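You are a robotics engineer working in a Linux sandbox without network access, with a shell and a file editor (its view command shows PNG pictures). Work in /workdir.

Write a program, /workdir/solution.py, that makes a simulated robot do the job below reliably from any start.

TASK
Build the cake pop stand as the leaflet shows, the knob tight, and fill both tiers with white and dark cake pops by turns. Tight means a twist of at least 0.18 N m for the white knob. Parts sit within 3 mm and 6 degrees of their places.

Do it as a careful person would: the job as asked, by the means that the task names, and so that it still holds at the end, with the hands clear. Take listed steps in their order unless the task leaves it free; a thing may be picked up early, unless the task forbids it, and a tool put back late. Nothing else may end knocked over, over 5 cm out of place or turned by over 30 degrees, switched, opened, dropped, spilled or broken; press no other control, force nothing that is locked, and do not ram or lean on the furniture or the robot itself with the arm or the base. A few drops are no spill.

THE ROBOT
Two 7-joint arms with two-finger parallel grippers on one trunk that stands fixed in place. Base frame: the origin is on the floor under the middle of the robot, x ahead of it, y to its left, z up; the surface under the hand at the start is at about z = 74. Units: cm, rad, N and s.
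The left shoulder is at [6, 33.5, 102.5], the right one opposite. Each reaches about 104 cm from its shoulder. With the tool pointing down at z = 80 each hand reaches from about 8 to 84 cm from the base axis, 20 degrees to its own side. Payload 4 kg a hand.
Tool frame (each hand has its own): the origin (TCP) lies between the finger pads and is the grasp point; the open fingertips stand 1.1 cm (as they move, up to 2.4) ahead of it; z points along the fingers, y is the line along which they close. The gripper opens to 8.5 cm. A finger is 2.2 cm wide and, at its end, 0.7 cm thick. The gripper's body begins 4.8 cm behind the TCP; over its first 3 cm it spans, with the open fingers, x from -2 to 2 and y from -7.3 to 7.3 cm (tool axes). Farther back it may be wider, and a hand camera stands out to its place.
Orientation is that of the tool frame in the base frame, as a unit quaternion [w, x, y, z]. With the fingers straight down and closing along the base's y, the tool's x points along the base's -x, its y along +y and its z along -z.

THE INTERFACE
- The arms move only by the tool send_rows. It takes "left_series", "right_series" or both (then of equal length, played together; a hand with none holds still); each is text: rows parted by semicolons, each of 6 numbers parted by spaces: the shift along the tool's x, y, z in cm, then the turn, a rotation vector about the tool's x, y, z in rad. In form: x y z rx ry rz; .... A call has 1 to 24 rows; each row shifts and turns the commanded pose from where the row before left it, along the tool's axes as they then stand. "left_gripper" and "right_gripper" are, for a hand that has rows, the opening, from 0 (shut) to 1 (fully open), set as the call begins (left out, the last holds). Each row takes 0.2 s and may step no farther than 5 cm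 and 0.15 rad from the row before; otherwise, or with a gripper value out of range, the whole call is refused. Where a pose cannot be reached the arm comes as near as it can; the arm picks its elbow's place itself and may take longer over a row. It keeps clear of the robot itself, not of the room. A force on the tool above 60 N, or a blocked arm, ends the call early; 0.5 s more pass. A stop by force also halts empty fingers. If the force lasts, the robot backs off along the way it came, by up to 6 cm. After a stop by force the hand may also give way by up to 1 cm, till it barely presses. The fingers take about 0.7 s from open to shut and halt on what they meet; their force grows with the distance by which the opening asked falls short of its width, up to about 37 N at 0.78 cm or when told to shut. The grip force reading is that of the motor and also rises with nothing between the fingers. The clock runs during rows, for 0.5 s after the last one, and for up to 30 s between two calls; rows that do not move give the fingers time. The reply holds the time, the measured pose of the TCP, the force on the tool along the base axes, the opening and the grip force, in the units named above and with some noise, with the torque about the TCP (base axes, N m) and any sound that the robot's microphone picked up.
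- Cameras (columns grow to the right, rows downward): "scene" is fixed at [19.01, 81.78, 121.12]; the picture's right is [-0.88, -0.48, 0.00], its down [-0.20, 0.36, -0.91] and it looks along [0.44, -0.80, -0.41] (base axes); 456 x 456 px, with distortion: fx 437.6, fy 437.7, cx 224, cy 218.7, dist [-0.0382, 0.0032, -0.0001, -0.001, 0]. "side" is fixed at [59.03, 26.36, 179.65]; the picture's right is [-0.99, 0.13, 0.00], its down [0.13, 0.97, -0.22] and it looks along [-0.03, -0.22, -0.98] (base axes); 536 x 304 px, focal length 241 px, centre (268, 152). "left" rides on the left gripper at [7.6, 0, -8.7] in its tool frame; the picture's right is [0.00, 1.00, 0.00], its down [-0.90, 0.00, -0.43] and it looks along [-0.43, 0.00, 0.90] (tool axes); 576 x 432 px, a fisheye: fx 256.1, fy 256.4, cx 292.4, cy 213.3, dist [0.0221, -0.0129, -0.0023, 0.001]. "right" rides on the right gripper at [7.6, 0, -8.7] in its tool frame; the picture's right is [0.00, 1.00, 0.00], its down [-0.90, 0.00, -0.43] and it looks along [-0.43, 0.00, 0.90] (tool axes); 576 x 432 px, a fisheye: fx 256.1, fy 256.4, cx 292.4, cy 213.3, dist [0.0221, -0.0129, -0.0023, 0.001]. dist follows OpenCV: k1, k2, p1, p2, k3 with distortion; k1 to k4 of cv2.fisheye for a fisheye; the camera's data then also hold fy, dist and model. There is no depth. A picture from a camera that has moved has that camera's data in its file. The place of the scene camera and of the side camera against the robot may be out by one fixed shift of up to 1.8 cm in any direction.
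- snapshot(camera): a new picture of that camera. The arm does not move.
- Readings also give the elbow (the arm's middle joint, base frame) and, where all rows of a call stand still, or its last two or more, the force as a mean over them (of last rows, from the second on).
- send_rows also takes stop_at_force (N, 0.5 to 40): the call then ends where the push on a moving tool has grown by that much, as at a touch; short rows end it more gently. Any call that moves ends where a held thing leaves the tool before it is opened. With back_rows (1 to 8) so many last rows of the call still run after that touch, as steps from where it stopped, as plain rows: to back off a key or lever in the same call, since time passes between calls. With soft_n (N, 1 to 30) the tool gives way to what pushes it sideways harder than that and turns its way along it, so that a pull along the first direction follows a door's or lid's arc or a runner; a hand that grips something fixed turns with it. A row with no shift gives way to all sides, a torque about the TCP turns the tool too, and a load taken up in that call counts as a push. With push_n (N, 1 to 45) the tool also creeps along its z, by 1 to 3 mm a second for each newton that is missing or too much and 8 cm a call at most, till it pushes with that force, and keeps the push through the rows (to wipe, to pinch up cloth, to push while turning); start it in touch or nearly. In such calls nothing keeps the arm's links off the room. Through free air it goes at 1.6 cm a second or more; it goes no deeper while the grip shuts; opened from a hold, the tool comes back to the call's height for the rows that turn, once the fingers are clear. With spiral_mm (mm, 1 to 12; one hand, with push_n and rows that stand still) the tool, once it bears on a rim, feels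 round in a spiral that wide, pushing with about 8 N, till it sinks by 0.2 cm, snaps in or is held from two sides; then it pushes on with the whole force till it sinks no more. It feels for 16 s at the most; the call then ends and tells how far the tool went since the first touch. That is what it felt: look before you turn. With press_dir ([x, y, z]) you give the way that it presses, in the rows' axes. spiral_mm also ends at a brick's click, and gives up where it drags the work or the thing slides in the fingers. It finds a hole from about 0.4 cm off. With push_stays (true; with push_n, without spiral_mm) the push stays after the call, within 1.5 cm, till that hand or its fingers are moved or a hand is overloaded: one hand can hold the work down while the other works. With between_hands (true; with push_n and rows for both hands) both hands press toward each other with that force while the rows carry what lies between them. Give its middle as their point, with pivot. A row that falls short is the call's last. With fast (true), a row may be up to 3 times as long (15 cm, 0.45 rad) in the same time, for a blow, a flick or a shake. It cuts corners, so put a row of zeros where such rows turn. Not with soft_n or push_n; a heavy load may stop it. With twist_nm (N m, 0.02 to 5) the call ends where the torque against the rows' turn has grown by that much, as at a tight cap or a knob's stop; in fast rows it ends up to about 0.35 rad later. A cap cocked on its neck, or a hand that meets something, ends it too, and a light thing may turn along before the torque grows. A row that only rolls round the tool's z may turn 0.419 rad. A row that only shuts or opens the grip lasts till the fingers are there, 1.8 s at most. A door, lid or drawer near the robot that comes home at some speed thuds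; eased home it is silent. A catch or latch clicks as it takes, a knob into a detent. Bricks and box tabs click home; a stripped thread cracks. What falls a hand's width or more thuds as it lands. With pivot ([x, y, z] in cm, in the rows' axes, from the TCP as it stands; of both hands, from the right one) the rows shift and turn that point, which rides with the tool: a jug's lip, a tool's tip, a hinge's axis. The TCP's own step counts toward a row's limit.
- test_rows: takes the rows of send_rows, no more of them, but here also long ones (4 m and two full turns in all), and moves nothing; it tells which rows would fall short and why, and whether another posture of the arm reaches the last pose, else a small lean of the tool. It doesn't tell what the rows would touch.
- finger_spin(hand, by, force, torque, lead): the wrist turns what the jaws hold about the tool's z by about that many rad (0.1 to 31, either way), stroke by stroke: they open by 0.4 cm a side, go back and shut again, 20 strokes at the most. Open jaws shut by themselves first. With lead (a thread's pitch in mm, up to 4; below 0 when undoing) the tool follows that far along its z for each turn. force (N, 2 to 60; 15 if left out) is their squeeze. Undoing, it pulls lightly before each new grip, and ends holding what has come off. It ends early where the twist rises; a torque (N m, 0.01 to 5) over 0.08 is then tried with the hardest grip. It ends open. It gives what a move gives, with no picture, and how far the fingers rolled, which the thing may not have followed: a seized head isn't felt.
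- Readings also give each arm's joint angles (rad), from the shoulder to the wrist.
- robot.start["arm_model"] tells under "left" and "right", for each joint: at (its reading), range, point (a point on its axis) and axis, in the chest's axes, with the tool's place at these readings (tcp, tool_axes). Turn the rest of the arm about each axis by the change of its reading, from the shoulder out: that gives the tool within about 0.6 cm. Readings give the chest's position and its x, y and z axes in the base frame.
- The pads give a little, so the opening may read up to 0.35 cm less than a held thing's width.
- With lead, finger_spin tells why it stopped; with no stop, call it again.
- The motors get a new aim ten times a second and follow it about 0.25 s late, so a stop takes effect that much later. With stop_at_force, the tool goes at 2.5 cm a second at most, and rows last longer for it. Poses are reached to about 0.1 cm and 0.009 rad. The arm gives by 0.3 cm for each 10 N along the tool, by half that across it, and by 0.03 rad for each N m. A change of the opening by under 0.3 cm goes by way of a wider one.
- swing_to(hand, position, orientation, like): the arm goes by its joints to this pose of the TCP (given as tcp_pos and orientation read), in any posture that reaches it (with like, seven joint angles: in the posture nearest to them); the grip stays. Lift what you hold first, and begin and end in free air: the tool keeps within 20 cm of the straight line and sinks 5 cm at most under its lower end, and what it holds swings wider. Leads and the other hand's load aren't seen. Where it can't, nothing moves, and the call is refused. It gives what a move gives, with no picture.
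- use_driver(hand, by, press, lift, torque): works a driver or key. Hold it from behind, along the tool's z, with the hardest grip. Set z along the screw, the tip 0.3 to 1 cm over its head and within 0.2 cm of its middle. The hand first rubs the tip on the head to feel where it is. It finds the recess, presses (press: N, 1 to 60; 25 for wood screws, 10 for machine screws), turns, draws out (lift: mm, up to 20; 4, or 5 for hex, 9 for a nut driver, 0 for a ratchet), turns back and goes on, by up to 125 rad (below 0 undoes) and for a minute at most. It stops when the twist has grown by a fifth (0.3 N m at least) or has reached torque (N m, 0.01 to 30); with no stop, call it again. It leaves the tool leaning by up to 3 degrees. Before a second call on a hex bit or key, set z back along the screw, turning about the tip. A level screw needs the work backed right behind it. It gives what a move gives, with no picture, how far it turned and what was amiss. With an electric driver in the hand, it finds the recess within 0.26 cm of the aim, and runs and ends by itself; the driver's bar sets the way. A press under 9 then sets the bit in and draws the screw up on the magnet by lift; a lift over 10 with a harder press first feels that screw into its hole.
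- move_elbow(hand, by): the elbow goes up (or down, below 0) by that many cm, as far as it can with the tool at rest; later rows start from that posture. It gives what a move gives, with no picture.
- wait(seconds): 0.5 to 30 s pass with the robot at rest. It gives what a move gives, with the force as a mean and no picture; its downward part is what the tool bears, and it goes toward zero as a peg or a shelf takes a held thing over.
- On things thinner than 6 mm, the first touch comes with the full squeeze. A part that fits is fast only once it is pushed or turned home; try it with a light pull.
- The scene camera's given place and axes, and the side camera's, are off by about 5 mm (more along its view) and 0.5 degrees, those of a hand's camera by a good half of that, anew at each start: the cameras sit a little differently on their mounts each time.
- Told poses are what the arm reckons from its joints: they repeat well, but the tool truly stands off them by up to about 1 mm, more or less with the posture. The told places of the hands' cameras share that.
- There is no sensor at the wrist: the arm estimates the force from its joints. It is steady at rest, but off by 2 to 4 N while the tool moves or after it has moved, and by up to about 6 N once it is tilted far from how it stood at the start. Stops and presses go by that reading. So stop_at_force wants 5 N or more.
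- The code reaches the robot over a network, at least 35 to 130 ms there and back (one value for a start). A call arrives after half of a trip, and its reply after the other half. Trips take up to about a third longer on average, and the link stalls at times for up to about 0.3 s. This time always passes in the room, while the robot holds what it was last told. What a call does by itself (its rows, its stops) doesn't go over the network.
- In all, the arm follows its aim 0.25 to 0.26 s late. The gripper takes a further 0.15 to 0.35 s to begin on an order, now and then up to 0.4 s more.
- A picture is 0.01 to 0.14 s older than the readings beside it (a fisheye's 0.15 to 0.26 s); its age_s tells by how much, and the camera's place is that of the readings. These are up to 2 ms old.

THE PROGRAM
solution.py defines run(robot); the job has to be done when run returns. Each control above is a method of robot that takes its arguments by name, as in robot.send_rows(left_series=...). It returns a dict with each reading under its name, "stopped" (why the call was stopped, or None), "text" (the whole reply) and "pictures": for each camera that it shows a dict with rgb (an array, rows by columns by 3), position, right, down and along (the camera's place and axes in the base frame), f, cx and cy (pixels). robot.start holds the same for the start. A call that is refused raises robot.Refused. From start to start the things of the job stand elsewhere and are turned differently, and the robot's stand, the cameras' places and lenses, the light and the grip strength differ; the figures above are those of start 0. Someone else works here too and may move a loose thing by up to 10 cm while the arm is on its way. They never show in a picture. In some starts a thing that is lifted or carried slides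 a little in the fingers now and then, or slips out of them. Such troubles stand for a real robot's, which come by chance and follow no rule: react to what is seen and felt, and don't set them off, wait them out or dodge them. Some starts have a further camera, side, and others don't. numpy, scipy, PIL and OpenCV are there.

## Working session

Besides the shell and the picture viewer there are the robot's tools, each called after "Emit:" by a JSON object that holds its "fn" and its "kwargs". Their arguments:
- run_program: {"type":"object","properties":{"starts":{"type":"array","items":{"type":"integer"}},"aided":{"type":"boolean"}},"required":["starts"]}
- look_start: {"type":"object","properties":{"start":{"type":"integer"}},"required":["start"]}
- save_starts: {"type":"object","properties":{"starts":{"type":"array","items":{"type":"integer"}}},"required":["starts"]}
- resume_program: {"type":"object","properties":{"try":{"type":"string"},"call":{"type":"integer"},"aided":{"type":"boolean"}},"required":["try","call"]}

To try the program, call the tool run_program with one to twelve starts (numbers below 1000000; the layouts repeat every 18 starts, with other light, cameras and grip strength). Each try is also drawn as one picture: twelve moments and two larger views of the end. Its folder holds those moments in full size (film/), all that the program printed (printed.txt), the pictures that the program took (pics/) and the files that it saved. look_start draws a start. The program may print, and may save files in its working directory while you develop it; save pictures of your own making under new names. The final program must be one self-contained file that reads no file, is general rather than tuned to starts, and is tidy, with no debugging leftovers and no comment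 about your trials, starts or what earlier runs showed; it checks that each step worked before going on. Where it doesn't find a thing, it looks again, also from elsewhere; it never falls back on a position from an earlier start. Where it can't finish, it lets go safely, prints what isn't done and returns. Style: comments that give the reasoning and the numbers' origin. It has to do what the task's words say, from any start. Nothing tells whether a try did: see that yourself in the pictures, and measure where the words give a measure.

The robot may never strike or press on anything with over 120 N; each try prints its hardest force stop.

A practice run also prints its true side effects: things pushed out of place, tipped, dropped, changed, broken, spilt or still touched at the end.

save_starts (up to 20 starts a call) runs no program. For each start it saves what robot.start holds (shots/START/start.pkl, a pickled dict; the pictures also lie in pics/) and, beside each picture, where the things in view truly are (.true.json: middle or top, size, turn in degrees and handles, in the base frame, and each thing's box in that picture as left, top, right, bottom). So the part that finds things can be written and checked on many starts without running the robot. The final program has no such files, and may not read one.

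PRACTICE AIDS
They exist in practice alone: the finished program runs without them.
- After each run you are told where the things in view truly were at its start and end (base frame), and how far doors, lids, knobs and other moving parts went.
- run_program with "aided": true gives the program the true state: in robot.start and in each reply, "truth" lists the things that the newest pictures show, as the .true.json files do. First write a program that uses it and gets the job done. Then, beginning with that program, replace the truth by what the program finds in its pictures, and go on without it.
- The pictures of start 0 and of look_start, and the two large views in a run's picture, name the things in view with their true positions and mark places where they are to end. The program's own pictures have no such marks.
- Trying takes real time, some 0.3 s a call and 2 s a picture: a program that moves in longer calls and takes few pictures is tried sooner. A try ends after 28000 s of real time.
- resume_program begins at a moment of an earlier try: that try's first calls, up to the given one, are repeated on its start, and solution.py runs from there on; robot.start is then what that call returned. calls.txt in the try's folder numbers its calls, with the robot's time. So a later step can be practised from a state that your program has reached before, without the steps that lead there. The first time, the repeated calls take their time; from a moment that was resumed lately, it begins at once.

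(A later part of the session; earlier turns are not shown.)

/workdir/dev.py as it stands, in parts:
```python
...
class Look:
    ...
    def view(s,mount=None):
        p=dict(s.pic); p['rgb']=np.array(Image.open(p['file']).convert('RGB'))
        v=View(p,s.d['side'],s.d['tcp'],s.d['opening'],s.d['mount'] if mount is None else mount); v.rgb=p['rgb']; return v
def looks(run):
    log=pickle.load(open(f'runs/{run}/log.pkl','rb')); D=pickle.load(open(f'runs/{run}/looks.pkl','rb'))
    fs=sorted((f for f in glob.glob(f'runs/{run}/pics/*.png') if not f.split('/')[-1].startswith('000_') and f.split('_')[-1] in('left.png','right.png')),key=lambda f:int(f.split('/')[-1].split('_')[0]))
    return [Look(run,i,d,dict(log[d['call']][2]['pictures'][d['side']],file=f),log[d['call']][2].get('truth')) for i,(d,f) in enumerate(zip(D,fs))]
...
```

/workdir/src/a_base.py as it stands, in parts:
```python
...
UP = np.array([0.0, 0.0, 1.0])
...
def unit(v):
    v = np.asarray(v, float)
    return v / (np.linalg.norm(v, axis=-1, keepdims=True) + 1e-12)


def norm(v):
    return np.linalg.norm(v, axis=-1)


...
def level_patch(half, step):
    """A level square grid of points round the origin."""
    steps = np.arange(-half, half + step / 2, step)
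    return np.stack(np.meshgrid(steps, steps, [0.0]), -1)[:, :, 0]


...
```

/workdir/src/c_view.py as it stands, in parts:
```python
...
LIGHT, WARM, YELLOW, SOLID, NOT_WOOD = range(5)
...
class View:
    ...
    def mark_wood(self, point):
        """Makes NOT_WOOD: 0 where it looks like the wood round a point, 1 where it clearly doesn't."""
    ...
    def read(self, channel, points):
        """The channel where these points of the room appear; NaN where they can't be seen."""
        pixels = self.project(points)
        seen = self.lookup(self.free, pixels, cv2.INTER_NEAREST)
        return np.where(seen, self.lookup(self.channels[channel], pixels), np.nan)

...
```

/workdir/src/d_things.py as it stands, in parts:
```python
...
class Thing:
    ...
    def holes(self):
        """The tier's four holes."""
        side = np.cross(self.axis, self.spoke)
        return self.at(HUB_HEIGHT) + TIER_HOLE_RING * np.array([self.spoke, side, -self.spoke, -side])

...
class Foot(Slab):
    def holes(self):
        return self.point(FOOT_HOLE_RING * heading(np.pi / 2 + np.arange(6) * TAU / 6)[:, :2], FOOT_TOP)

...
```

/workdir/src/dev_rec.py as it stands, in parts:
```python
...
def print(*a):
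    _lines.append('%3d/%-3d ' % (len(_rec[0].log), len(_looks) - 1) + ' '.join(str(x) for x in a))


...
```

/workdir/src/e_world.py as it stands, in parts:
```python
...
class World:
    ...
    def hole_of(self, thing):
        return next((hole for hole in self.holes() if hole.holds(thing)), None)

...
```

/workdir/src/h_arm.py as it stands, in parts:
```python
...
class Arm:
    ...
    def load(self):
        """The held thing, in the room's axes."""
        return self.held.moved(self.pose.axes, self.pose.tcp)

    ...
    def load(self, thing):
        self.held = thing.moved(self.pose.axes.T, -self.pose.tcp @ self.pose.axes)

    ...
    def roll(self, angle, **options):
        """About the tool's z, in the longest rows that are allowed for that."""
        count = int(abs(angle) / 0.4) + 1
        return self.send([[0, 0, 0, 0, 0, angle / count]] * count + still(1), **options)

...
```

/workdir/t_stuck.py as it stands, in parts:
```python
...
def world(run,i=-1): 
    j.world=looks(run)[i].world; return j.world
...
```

View /workdir/v/sheet.png

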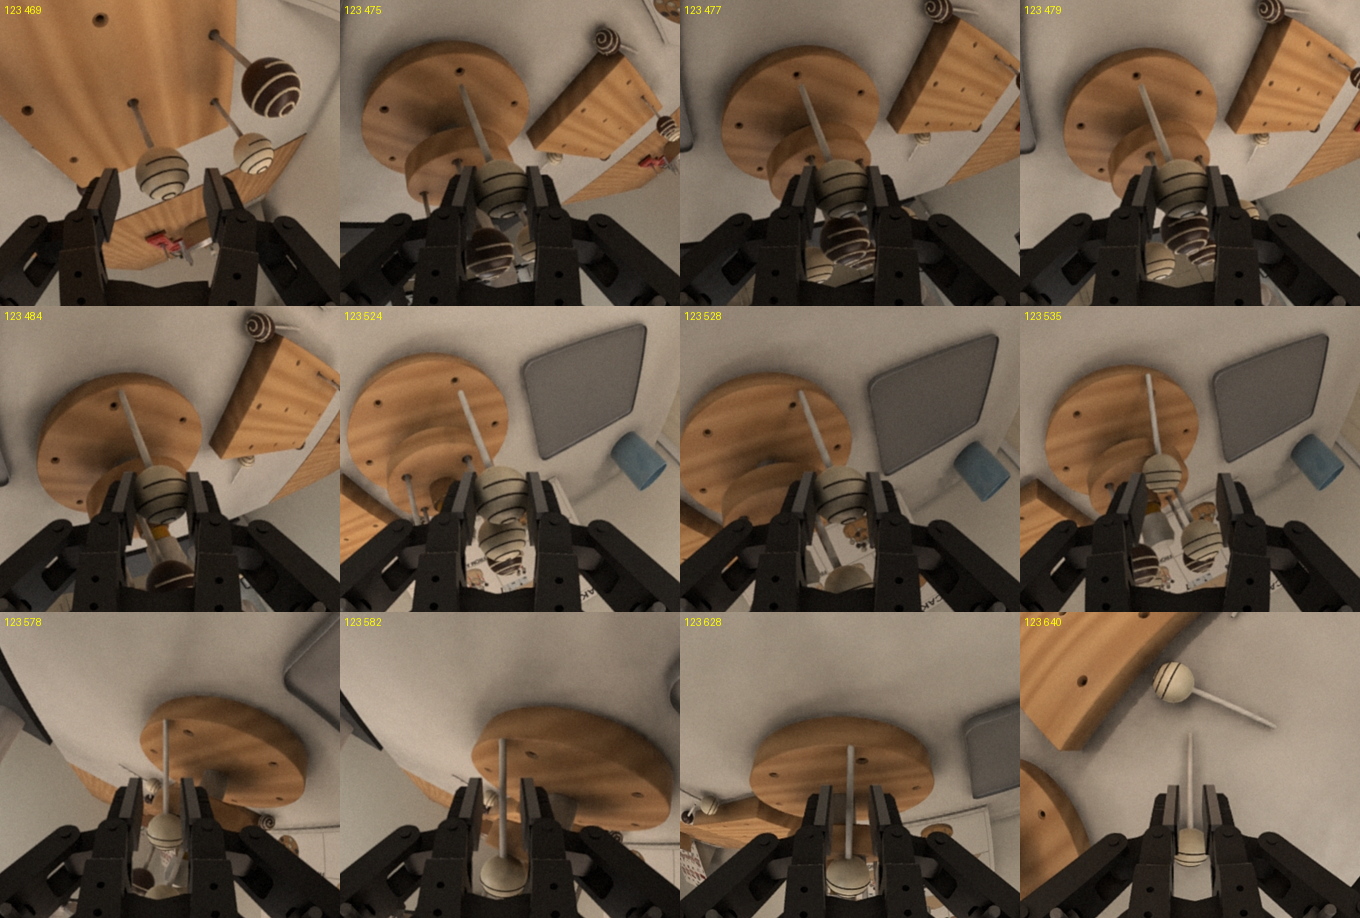

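```bash
cd /workdir; for r in 017 018 019 020 021 023; do echo "== $r"; for d in runs/${r}_*; do f=$d/dev.txt; [ -f $f ] || f=$d/printed.txt; grep -h -o "Trouble: .*" $f | sed 's/white cake\|dark cake/X/; s/left\|right/S/g; s/[0-9.]\+ cm//' | cut -c10-70; done | sort | uniq -c | sort -rn | head -14 | awk '{$1=$1};1' | tr '\n' '|'; echo; done; cat src/dev_zdrop.py | head -40
```

```text
== 017
19 the S arm fell short.|14 the S hand has no room to hold the foot.|10 the stick does not go into the hole in the foot.|9 the stick of the X pop does not show where it should.|8 the stick does not go into the hole in the tier.|1 the upper tier does not go down the rod.|1 the knob is no longer between the fingers.|1 the foot is not where it was.|1 the fingers closed to on the X pop.|1 the brass collar has S the S hand.|1 the X pop is not where it was.|1 the X pop did not stay where it was put.|
== 018
1 the brass collar is not where it was.|
== 019
3 the X pop is not where it was.|2 the white knob has S the S hand.|2 the fingers closed to on the white knob.|1 the white knob is not where it was.|1 the white column is not where it was.|1 the white column has S the S hand.|1 the stick does not go into the hole in the tier.|1 the stick does not go into the hole in the foot.|1 the foot is not where it was.|1 the brass collar has S the S hand.|1 the X pop did not stay where it was put.|
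== 020
13 the upper tier is not where it was.|1 the white column is not where it was.|1 the upper tier has S the S hand.|1 the stick does not go into the hole in the block.|1 the fingers closed to on the brass collar.|1 the brass collar has S the S hand.|1 DEV let go of the tier at [71. 35. 92.].|1 DEV let go of the tier at [67. 31. 92.].|1 DEV let go of the tier at [65. 36. 84.].|1 DEV let go of the tier at [65. 18. 92.].|1 DEV let go of the tier at [64. 21. 89.].|1 DEV let go of the tier at [63. 34. 92.].|1 DEV let go of the tier at [63. 6. 92.].|1 DEV let go of the tier at [62. 29. 92.].|
== 021
2 the white column is not where it was.|2 the knob is no longer between the fingers.|2 the foot is not where it was.|2 the S arm fell short.|2 DEV let go of the pop at [ 62. -16. 93.].|1 there is no free way for the S hand.|1 the white knob has S the S hand.|1 the white knob did not stay where it was put.|1 the X pop did not stay where it was put.|1 DEV let go of the tier at [63. 11. 89.].|1 DEV let go of the tier at [59. 46. 91.].|1 DEV let go of the tier at [59. 25. 92.].|1 DEV let go of the tier at [59. 5. 89.].|1 DEV let go of the pop at [67. -4. 94.].|
== 023
5 the X pop is not where it was.|2 the stick does not go into the hole in the foot.|2 the brass collar is not where it was.|2 the X pop did not stay where it was put.|1 the white column is not where it was.|1 the knob is no longer between the fingers.|1 the foot is not where it was.|1 the X pop has S the S hand.|1 the X pop does not show in the fingers.|


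# Development only: lets go of things on their way, to practise the recovery.
_CHANCES, _STOP = dict(column=0.4, tier=0.35, collar=0.65, knob=0.7, pop=1.6), False
_go, _drops, _init2 = Job.go, {}, Job.__init__


def _init3(self, robot):
    rng = np.random.default_rng(int(robot.start['pictures']['left']['rgb'].sum()))
    for key, chance in _CHANCES.items():
        _drops[key] = [rng.uniform(0.1, 1.1) for _ in range(int(chance + rng.random()))]
    _init2(self, robot)
    self._rng = rng


def _dropping_go(self, arm, pose):
    import sys
    key = arm.held and ('pop' if arm.held.is_pop else arm.held.kind)
    if key and _drops.get(key) and sys._getframe(1).f_code.co_name == 'bring' and (key != 'pop' or self._rng.random() < 0.35):
        share = _drops[key].pop()
        legs = route(arm, pose, self.world.obstacles() + [OtherHand(arm.other)])
        poses = [leg[i] for leg in legs for i in [*range(3, len(leg), 3), -1]]
        cut = max(int(share * len(poses)), 1)
        arm.send(arm.rows(poses[:cut], 4.0))
        where, arm.held = arm.load.end, None
        arm.send(arm.rows(poses[cut:cut + 1], 4.0) + still(3), **{f'{arm.side}_gripper': (arm.width + 1) / OPEN})
        arm.aim = None
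        raise Trouble(f'DEV let go of the {key} at {where.round(0)}')
    _go(self, arm, pose)


def _stop(self, arm):
    raise KeyError('DEV stop: knob started')


Job.__init__, Job.go = _init3, _dropping_go
if _STOP:
    Job.tighten = _stop
```

```bash
cd /workdir; for f in $(grep -l "pop did not stay" runs/0{17,18,19,20,21}_*/dev.txt 2>/dev/null); do echo $f; grep -B12 "pop did not stay" $f | cut -c1-150; done; grep -l "pop did not stay" runs/019_*/printed.txt; cat t_see.py | head -30 | cut -c1-200; cat data.py | head -40 | cut -c1-200
```

```text
runs/017_start64/dev.txt
635/166    held white [-0.01 -0.01 -0.    0.  ] [0.09 0.05 0.   0.06] 26 0.67 0.16
635/166    stick 1.02 [0.   0.01] [0.   0.01] 20 0.57 0.13 turned 3.0
635/166    slab [-0.23  0.07  0.  ] 49 0.90
637/167    held white [0.01 0.03 0.   0.  ] [0.09 0.05 0.   0.06] 27 0.47 0.54
637/167    slid? [0.03 0.02 0.   0.  ] [0.13 0.07 0.   0.06] 27 0.47 0.60
637/167    loose? [-0.02  0.05  0.    0.  ] [0.21 0.12 0.   0.06] 27 0.44 0.56
637/167    stick -0.01 [0.   0.01] [0.01 0.01] 20 0.42 -0.05 turned 0.8
637/167 Trouble: the stick of the white cake pop does not show where it should.
671/183    hidden []
671/183    survey [61.13 19.9   0.01] 47 ['column', 'tier', 'collar', 'knob'] whi:b whi:t whi:t whi dar dar dar:t dar:t dar:f
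675/184    held white [ 0.07 -0.18 -0.    0.  ] [0.09 0.05 0.   0.06] 27 0.61 0.52
680/185    resight white [-0.1  0.3  0. ] 48 0.16
680/185 Trouble: the white cake pop did not stay where it was put.
runs/019_start87/dev.txt
347/63     resight dark [-0.02  0.12  0.  ] 48 0.67
350/64     resight dark [-0.03 -0.06  0.  ] 48 0.65
353/64     opening 3.15
356/65     held dark [-0.   -0.02  0.    0.  ] [0.09 0.05 0.   0.06] 28 0.71 -0.80
356/65     stick 0.72 0.76 [-0.01  0.01] 20 0.75 0.17 turned 3.9
356/65     slab [0.03 0.05 0.  ] 67 1.00
360/66     held dark [ 0.   -0.02  0.    0.  ] [0.08 0.05 0.   0.06] 28 0.75 -1.04
360/66     stick 0.85 0.76 [-0.   -0.01] 20 1.00 0.16 turned 3.9
360/66     touch True [-0.03  0.   -0.08]
361/66     hole [-0.04 -0.03  0.  ] 0.74
363/66     sink -0.02 True [0.1 1.3 1.2]
366/67     resight dark [0.08 0.04 0.  ] 48 0.37
366/67  Trouble: the dark cake pop did not stay where it was put.
runs/021_start110/dev.txt
576/131    resight dark [-0.02  0.01  0.  ] 48 0.88
576/131    lying stick 0.83 was 0.89 turned 0.0 [ 0. -0. -0.]
579/131    opening 3.16
583/132    held dark [ 0.02 -0.01  0.    0.  ] [0.03 0.1  0.   0.06] 28 0.79 -0.24
583/132    stick 0.90 0.84 [-0.01  0.01] 20 0.56 0.07 turned 2.1
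583/132    slab [-0.09  0.03 -0.  ] 72 0.66
587/133    held dark [-0.06  0.01 -0.    0.  ] [0.03 0.1  0.   0.06] 28 0.62 0.24
587/133    stick 0.91 0.85 [0.   0.01] 20 0.90 0.36 turned 1.8
587/133    touch True [-0.    0.12  0.07]
588/133    hole [-0.02  0.09  0.  ] 0.58
590/133    sink -0.03 True [ 1.9 -4.5 -1.8]
593/134    resight dark [ 0.04 -0.07  0.  ] 47 0.34
593/134 Trouble: the dark cake pop did not stay where it was put.
runs/019_start87/printed.txt
from dev import *
ims=[]
for a in sys.argv[1:]:
    run,p=a.split('@'); p=np.array(p.split(','),float); L=looks(run)[-12:]
    V=[l.view() for l in L]; N=near_views(V,p,8)
    N=[N[0],max(N,key=lambda v:norm((v.position-p)[:2]))]
    ims+=[crop(v,p,(),75,2) for v in N]
save(ims,4)
import pickle,glob,numpy as np,json
from PIL import Image
def load(run):
    """log with rgb restored: list of (name,kw,reply)"""
    log=pickle.load(open(f'runs/{run}/log.pkl','rb'))
    fs=sorted(f for f in glob.glob(f'runs/{run}/pics/*.png') if not f.split('/')[-1].startswith('000_'))
    i=0
    for n,k,r in log:
        if n=='start':
            for c,p in r['pictures'].items():
                g=f'runs/{run}/pics/000_{c}.png'
                try: p['rgb']=np.array(Image.open(g).convert('RGB'))
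                except Exception: pass
        elif n=='snapshot' and not isinstance(r,str):
            for c,p in r['pictures'].items():
                assert fs[i].endswith(c+'.png'); p['rgb']=np.array(Image.open(fs[i]).convert('RGB')); p['file']=fs[i]; i+=1
    return log
def shots(run):
    """(side, picture, last readings, truth)"""
    out=[]; last=None
    for n,k,r in load(run):
        if isinstance(r,str): continue
        if 'left_tcp_pos' in r: last=r
        if n=='snapshot': out.append((k['camera'],r['pictures'][k['camera']],last,r.get('truth')))
    return out
SURVEYS=sorted(['010_start0']+['011_start%d'%s for s in (37,38,41,43,44,45)]+['012_start%d'%s for s in (39,58,60,46,47,48,49,50,51,52,53)],key=lambda r:int(r[9:])%18)
```

```bash
cd /workdir; sed -n 12,60p dev.py | cut -c1-240
```

```text
    return out,list(T.values())
def named(T,n): return [t for t in T if n in t['name']]
def draw(v,edges,sc=3,box=None,gamma=0.7):
    im=cv2.resize((255*(v.rgb/255.)**gamma).astype(np.uint8),None,fx=sc,fy=sc,interpolation=cv2.INTER_CUBIC)
    for e in edges:
        for u in v.project(e.points if hasattr(e,'points') else np.asarray(e).reshape(-1,3)): cv2.circle(im,tuple(int(round(((x+.5)*sc-.5)*4)) for x in u),4,(0,255,0),-1,cv2.LINE_AA,2)
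    if box is not None: l,t,r,b=[int(x*sc) for x in box]; im=np.pad(im,((600,600),(600,600),(0,0)))[t+600:b+600,l+600:r+600]
    return im
def save(ims,cols,name='v/f.png'):
    h=max(i.shape[0] for i in ims); w=max(i.shape[1] for i in ims); W=np.zeros((h*((len(ims)+cols-1)//cols),w*cols,3),np.uint8)
    for k,i in enumerate(ims): W[k//cols*h:k//cols*h+i.shape[0],k%cols*w:k%cols*w+i.shape[1]]=i
    Image.fromarray(W).save(name)
class Look:
    """One recorded look: view(), world, arm (pose, held, load), about (Things among the caller's locals), truth."""
    def __init__(s,run,i,d,pic,truth):
        s.run,s.i,s.d,s.pic,s.truth,s.caller=run,i,d,pic,truth,d['caller']
        s.about={k:Thing(*v) for k,v in d['about'].items()}
        w=s.world=World()
        for n,c in dict(foot=Foot,block=Block,tray=Tray,leaflet=Leaflet,cup=Cup).items():
            if d['slabs'][n] is not None: setattr(w,n,c(*d['slabs'][n]))
        w.things=[Thing(*t) for t in d['things']]; w.built=d['built']; w.tier_turn=d['tier_turn']
        a=s.arm=Arm.__new__(Arm); a.side=d['side']; a.sign=1 if a.side=='left' else -1; a.shoulder=SHOULDER*[1,a.sign,1]
        a.pose=Pose(d['tcp'],d['axes']); a.opening=d['opening']; a.width=d['width']; a.mount=d['mount']; a.held=d['held'] and Thing(*d['held'])
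    def view(s,mount=None):
        p=dict(s.pic); p['rgb']=np.array(Image.open(p['file']).convert('RGB'))
        v=View(p,s.d['side'],s.d['tcp'],s.d['opening'],s.d['mount'] if mount is None else mount); v.rgb=p['rgb']; return v
def looks(run):
    log=pickle.load(open(f'runs/{run}/log.pkl','rb')); D=pickle.load(open(f'runs/{run}/looks.pkl','rb'))
    fs=sorted((f for f in glob.glob(f'runs/{run}/pics/*.png') if not f.split('/')[-1].startswith('000_') and f.split('_')[-1] in('left.png','right.png')),key=lambda f:int(f.split('/')[-1].split('_')[0]))
    return [Look(run,i,d,dict(log[d['call']][2]['pictures'][d['side']],file=f),log[d['call']][2].get('truth')) for i,(d,f) in enumerate(zip(D,fs))]
def shown(edges): return [e.points[e.shown] for e in edges if e.shown.any()]
def crop(v,p,edges=(),r=50,sc=4):
    u=v.project(np.asarray(p,float)); return draw(v,edges,sc,(u[0]-r,u[1]-r,u[0]+r,u[1]+r))[:2*r*sc,:2*r*sc]
```

```bash
cd /workdir; export OMP_NUM_THREADS=1; cat > t_in.py <<'EOF'
from dev import *
import dev
dev.__dict__['print']=lambda *a:0
import builtins
def feats(view,hole,world):
    if not view.mark_wood(hole.mouth): return None
    aside=unit(np.cross(UP,hole.mouth-view.position))
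    best=-1
    heights=np.linspace(0.5,2.0,7)[:,None]
    for s in np.arange(-0.4,0.41,0.1):
        p=hole.mouth+heights*UP+s*aside
        light,warm,un=([view.read(c,p+0.45*k*aside) for k in(0,1,-1)] for c in(LIGHT,WARM,NOT_WOOD))
        whiter=(np.minimum(*warm[1:])-warm[0])/0.3
        apart=np.maximum(light[0]-np.maximum(*light[1:]),np.minimum(*light[1:])-light[0])/0.12
        ev=np.maximum.reduce([whiter,apart*(abs(warm[0])<0.25),un[0]-np.maximum(*un[1:])]).clip(0,1)
        best=max(best,np.nansum(ev)/max(np.isfinite(ev).sum(),1))
    shifts=level_patch(1.0,0.04); light=view.read(LIGHT,hole.mouth-0.15*UP+shifts)
    shade=np.nan_to_num(1-light/np.nanmedian(light)); sm=ndimage.gaussian_filter(shade,2.5)
    return best,np.max(sm*(norm(shifts)<0.5))
out=[]
for run in sys.argv[2:]:
    for l in looks(run):
        if l.caller=='release<plant': hole=l.world.hole_of(l.about['thing']); c=1
        elif l.caller=='look_at_load<sight_mouth': H=l.world.holes(); hole=min(H,key=lambda h:norm(h.mouth-l.arm.load.end)); c=0
        else: continue
        f=feats(l.view(),hole,l.world)
        if f: out.append((run,l.i,c,*f,hole.mouth))
pickle.dump(out,open(sys.argv[1],'wb'))
EOF
(python3 t_in.py v/in1.pkl $(cd runs; ls -d 019_*) & python3 t_in.py v/in2.pkl $(cd runs; ls -d 021_* 018_*); wait) 2>&1 | tail -5; python3 - <<'EOF'
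import pickle,numpy as np
o=pickle.load(open('/workdir/v/in1.pkl','rb'))+pickle.load(open('/workdir/v/in2.pkl','rb'))
A=np.array([x[2:5] for x in o],float); np.set_printoptions(precision=2,suppress=True)
for c in (1,0):
    B=A[A[:,0]==c]; print('in hole' if c else 'beside',len(B),'stick',np.percentile(B[:,1],[0,1,5,25,50,75,95,100]),'dark',np.percentile(B[:,2],[0,1,5,25,50,75,95,99,100]))
    for t in (0.1,0.2,0.3): print('   stick<',t,np.mean(B[:,1]<t).round(3),' and dark>.4',np.mean((B[:,1]<t)&(B[:,2]>.4)).round(3))
EOF
```

```text
in hole 227 stick [0.05 0.05 0.22 0.85 1.   1.   1.   1.  ] dark [0.09 0.14 0.31 0.45 0.52 0.57 0.63 0.65 0.68]
   stick< 0.1 0.018  and dark>.4 0.009
   stick< 0.2 0.044  and dark>.4 0.022
   stick< 0.3 0.106  and dark>.4 0.066
beside 235 stick [0.   0.   0.01 0.04 0.1  0.32 0.56 0.68] dark [0.41 0.48 0.56 0.68 0.74 0.78 0.83 0.85 0.86]
   stick< 0.1 0.489  and dark>.4 0.489
   stick< 0.2 0.647  and dark>.4 0.647
   stick< 0.3 0.719  and dark>.4 0.719
```

```bash
cd /workdir; python3 - <<'EOF'
import glob,re,collections
C=collections.defaultdict(list)
for f in sorted(glob.glob('runs/01[89]_*/dev.txt')+glob.glob('runs/021_*/dev.txt')):
    L=[l.split()[1:] for l in open(f) if len(l.split())>1]
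    for i,l in enumerate(L):
        if l[0]=='touch':
            st=L[i-1]; ok=False
            if st[0]=='stick':
                t=' '.join(st); sup=float(re.search(r'\] \d+ ([\d.]+)',t).group(1)); ok=float(st[1])>.35 and float(st[2])>.45 and sup>.55
            hole=L[i+1][0]=='hole'; j=i+1+hole; s=[]
            while j<len(L) and L[j][0]=='sink': s.append(float(L[j][1])); j+=1
            C[(ok,hole,l[1])].append((len(s) if s and abs(s[-1])<.55 else -1,f[5:17]))
for k,v in sorted(C.items()): print('stick,hole,touch',k,len(v),collections.Counter(n for n,_ in v),[r for n,r in v if n<0][:5])
EOF
```

```text
stick,hole,touch (False, True, 'False') 5 Counter({-1: 5}) ['019_start76/', '019_start76/', '019_start76/', '019_start80/', '019_start80/']
stick,hole,touch (False, True, 'True') 3 Counter({1: 2, 2: 1}) []
stick,hole,touch (True, False, 'True') 2 Counter({-1: 1, 1: 1}) ['018_start64/']
stick,hole,touch (True, True, 'True') 225 Counter({1: 223, -1: 2}) ['018_start64/', '019_start80/']
```

```bash
cd /workdir; export OMP_NUM_THREADS=1; python3 - <<'EOF'
import pickle,numpy as np
np.set_printoptions(precision=2,suppress=True,linewidth=200)
from scipy.spatial.transform import Rotation as Ro
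for run in '021_start102 021_start103 021_start104 021_start105 021_start106 021_start109 021_start111 018_start63 018_start64 018_start68 018_start72'.split():
    L=pickle.load(open(f'/workdir/runs/{run}/log.pkl','rb'))
    sp=[i for i,x in enumerate(L) if x[0]=='finger_spin']
    i=[i for i,x in enumerate(L[:sp[0]]) if x[1].get('push_stays')][-1]; h='left' if 'left_series' in L[i][1] else 'right'
    A=Ro.from_quat(np.roll(L[i][2][h+'_orientation'],-1)).as_matrix(); inw=A[:,2]*[1,1,0]; inw/=np.linalg.norm(inw); B=np.array([inw,np.cross([0,0,1],inw),[0,0,1]])
    F=lambda j:B@np.array(L[j][2][h+'_wrist_force']); P=lambda j:B@(np.array(L[j][2][h+'_tcp_pos'])-L[i-1][2][h+'_tcp_pos'])
    print(run[-3:],'free',F(i-2).round(0),'touch',F(i-1).round(0),'press',F(i).round(0),P(i),'after spin',F(sp[2]).round(0),P(sp[2]))
EOF
```

```text
102 free [-1. -1.  3.] touch [-1. -1.  3.] press [-3. -4. 25.] [ 0.22  0.31 -0.03] after spin [-3. -5. 25.] [ 0.27  0.38 -0.02]
103 free [ 0. -0.  0.] touch [ 1. -1.  1.] press [-3. -2. 25.] [ 0.38  0.33 -0.02] after spin [-2. -1. 24.] [ 0.43  0.37 -0.02]
104 free [ 0. -0. -1.] touch [-0.  0.  0.] press [-6.  1. 25.] [ 0.    0.   -0.02] after spin [-4.  2. 25.] [ 0.09  0.01 -0.01]
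105 free [-2.  1.  2.] touch [-0.  1.  2.] press [-6. -7. 26.] [-0.03  0.   -0.02] after spin [ 0. -0. 24.] [ 0.24  0.34 -0.02]
106 free [ 0. -1.  1.] touch [-0. -1.  2.] press [-8.  3. 26.] [ 0.01 -0.04 -0.06] after spin [-4.  1. 25.] [ 0.18 -0.12 -0.06]
109 free [ 0. -1. -1.] touch [-0. -1.  1.] press [-7. -8. 26.] [ 0.03  0.04 -0.02] after spin [-4. -3. 25.] [ 0.22  0.27 -0.04]
111 free [ 1.  2. -0.] touch [ 0.  1. -0.] press [-6. -5. 25.] [-0.    0.02 -0.02] after spin [ 2.  1. 26.] [0.41 0.31 0.  ]
t63 free [-1.  0. -1.] touch [-2. -0. -1.] press [-7. -7. 25.] [ 0.08  0.21 -0.02] after spin [-5. -2. 25.] [ 0.27  0.45 -0.04]
t64 free [ 0.  1. -4.] touch [-0.  1. -2.] press [-8. -3. 25.] [0.17 0.15 0.  ] after spin [-4. -2. 25.] [ 0.37  0.26 -0.04]
t68 free [-1. -1.  1.] touch [-0. -1.  1.] press [-8.  3. 25.] [ 0.   -0.01 -0.02] after spin [-7.  1. 26.] [ 0.22 -0.15 -0.04]
t72 free [-2.  0.  2.] touch [-1. -1.  3.] press [-7. -7. 26.] [-0.    0.04 -0.03] after spin [-3. -2. 24.] [ 0.17  0.24 -0.04]
```

```bash
cd /workdir && md5sum solution.py bak/solution_023.py && diff -rq src bak/src_023; wc -l solution.py src/*.py; python3 lint.py; ls
```

```text
36cf00933d0a5c00f5d113ba415b64f6  solution.py
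36cf00933d0a5c00f5d113ba415b64f6  bak/solution_023.py
  2717 solution.py
   100 src/a_base.py
    57 src/b_gripper.py
   247 src/c_view.py
   350 src/d_things.py
    74 src/dev_rec.py
    38 src/dev_zdrop.py
   121 src/e_world.py
   519 src/g_find.py
   227 src/h_arm.py
   426 src/i_plan.py
   704 src/j_job.py
  5580 total
unused def run
unused arg outline view
unused def __getitem__
unused def __len__
__pycache__
bak
build.sh
cmp.py
data.py
dev.py
e_tidy.py
ed.py
final.py
kin0.py
layouts.py
lib0.py
lint.py
m1.txt
m2.txt
mont.py
mot0.py
pics
prof.py
runs
seq.sh
sheet.py
shots
solution.py
src
start0
summ.py
survey_script.py
t_a.py
t_all.py
t_cal.py
t_cal2.py
t_close.py
t_close2.py
t_dbg.py
t_end.py
t_fall.py
t_fall2.py
t_feat.py
t_find.py
t_find2.py
t_held.py
t_held2.py
t_hole.py
t_hole2.py
t_in.py
t_ins.py
t_k.py
t_knob.py
t_knob2.py
t_knob3.py
t_leaf.py
t_log.py
t_mock.py
t_mouth.py
t_pics.py
t_plan.py
t_pops.py
t_r.py
t_see.py
t_seq.py
t_show.py
t_stat.py
t_stk.py
t_stuck.py
t_sv.py
t_tip.py
t_tip2.py
t_tip3.py
t_tip4.py
t_txt.py
t_warn.py
t_why.py
t_wr.py
t_y.py
t_yaw.py
top.py
v
x_knob.py
x_survey.py
```

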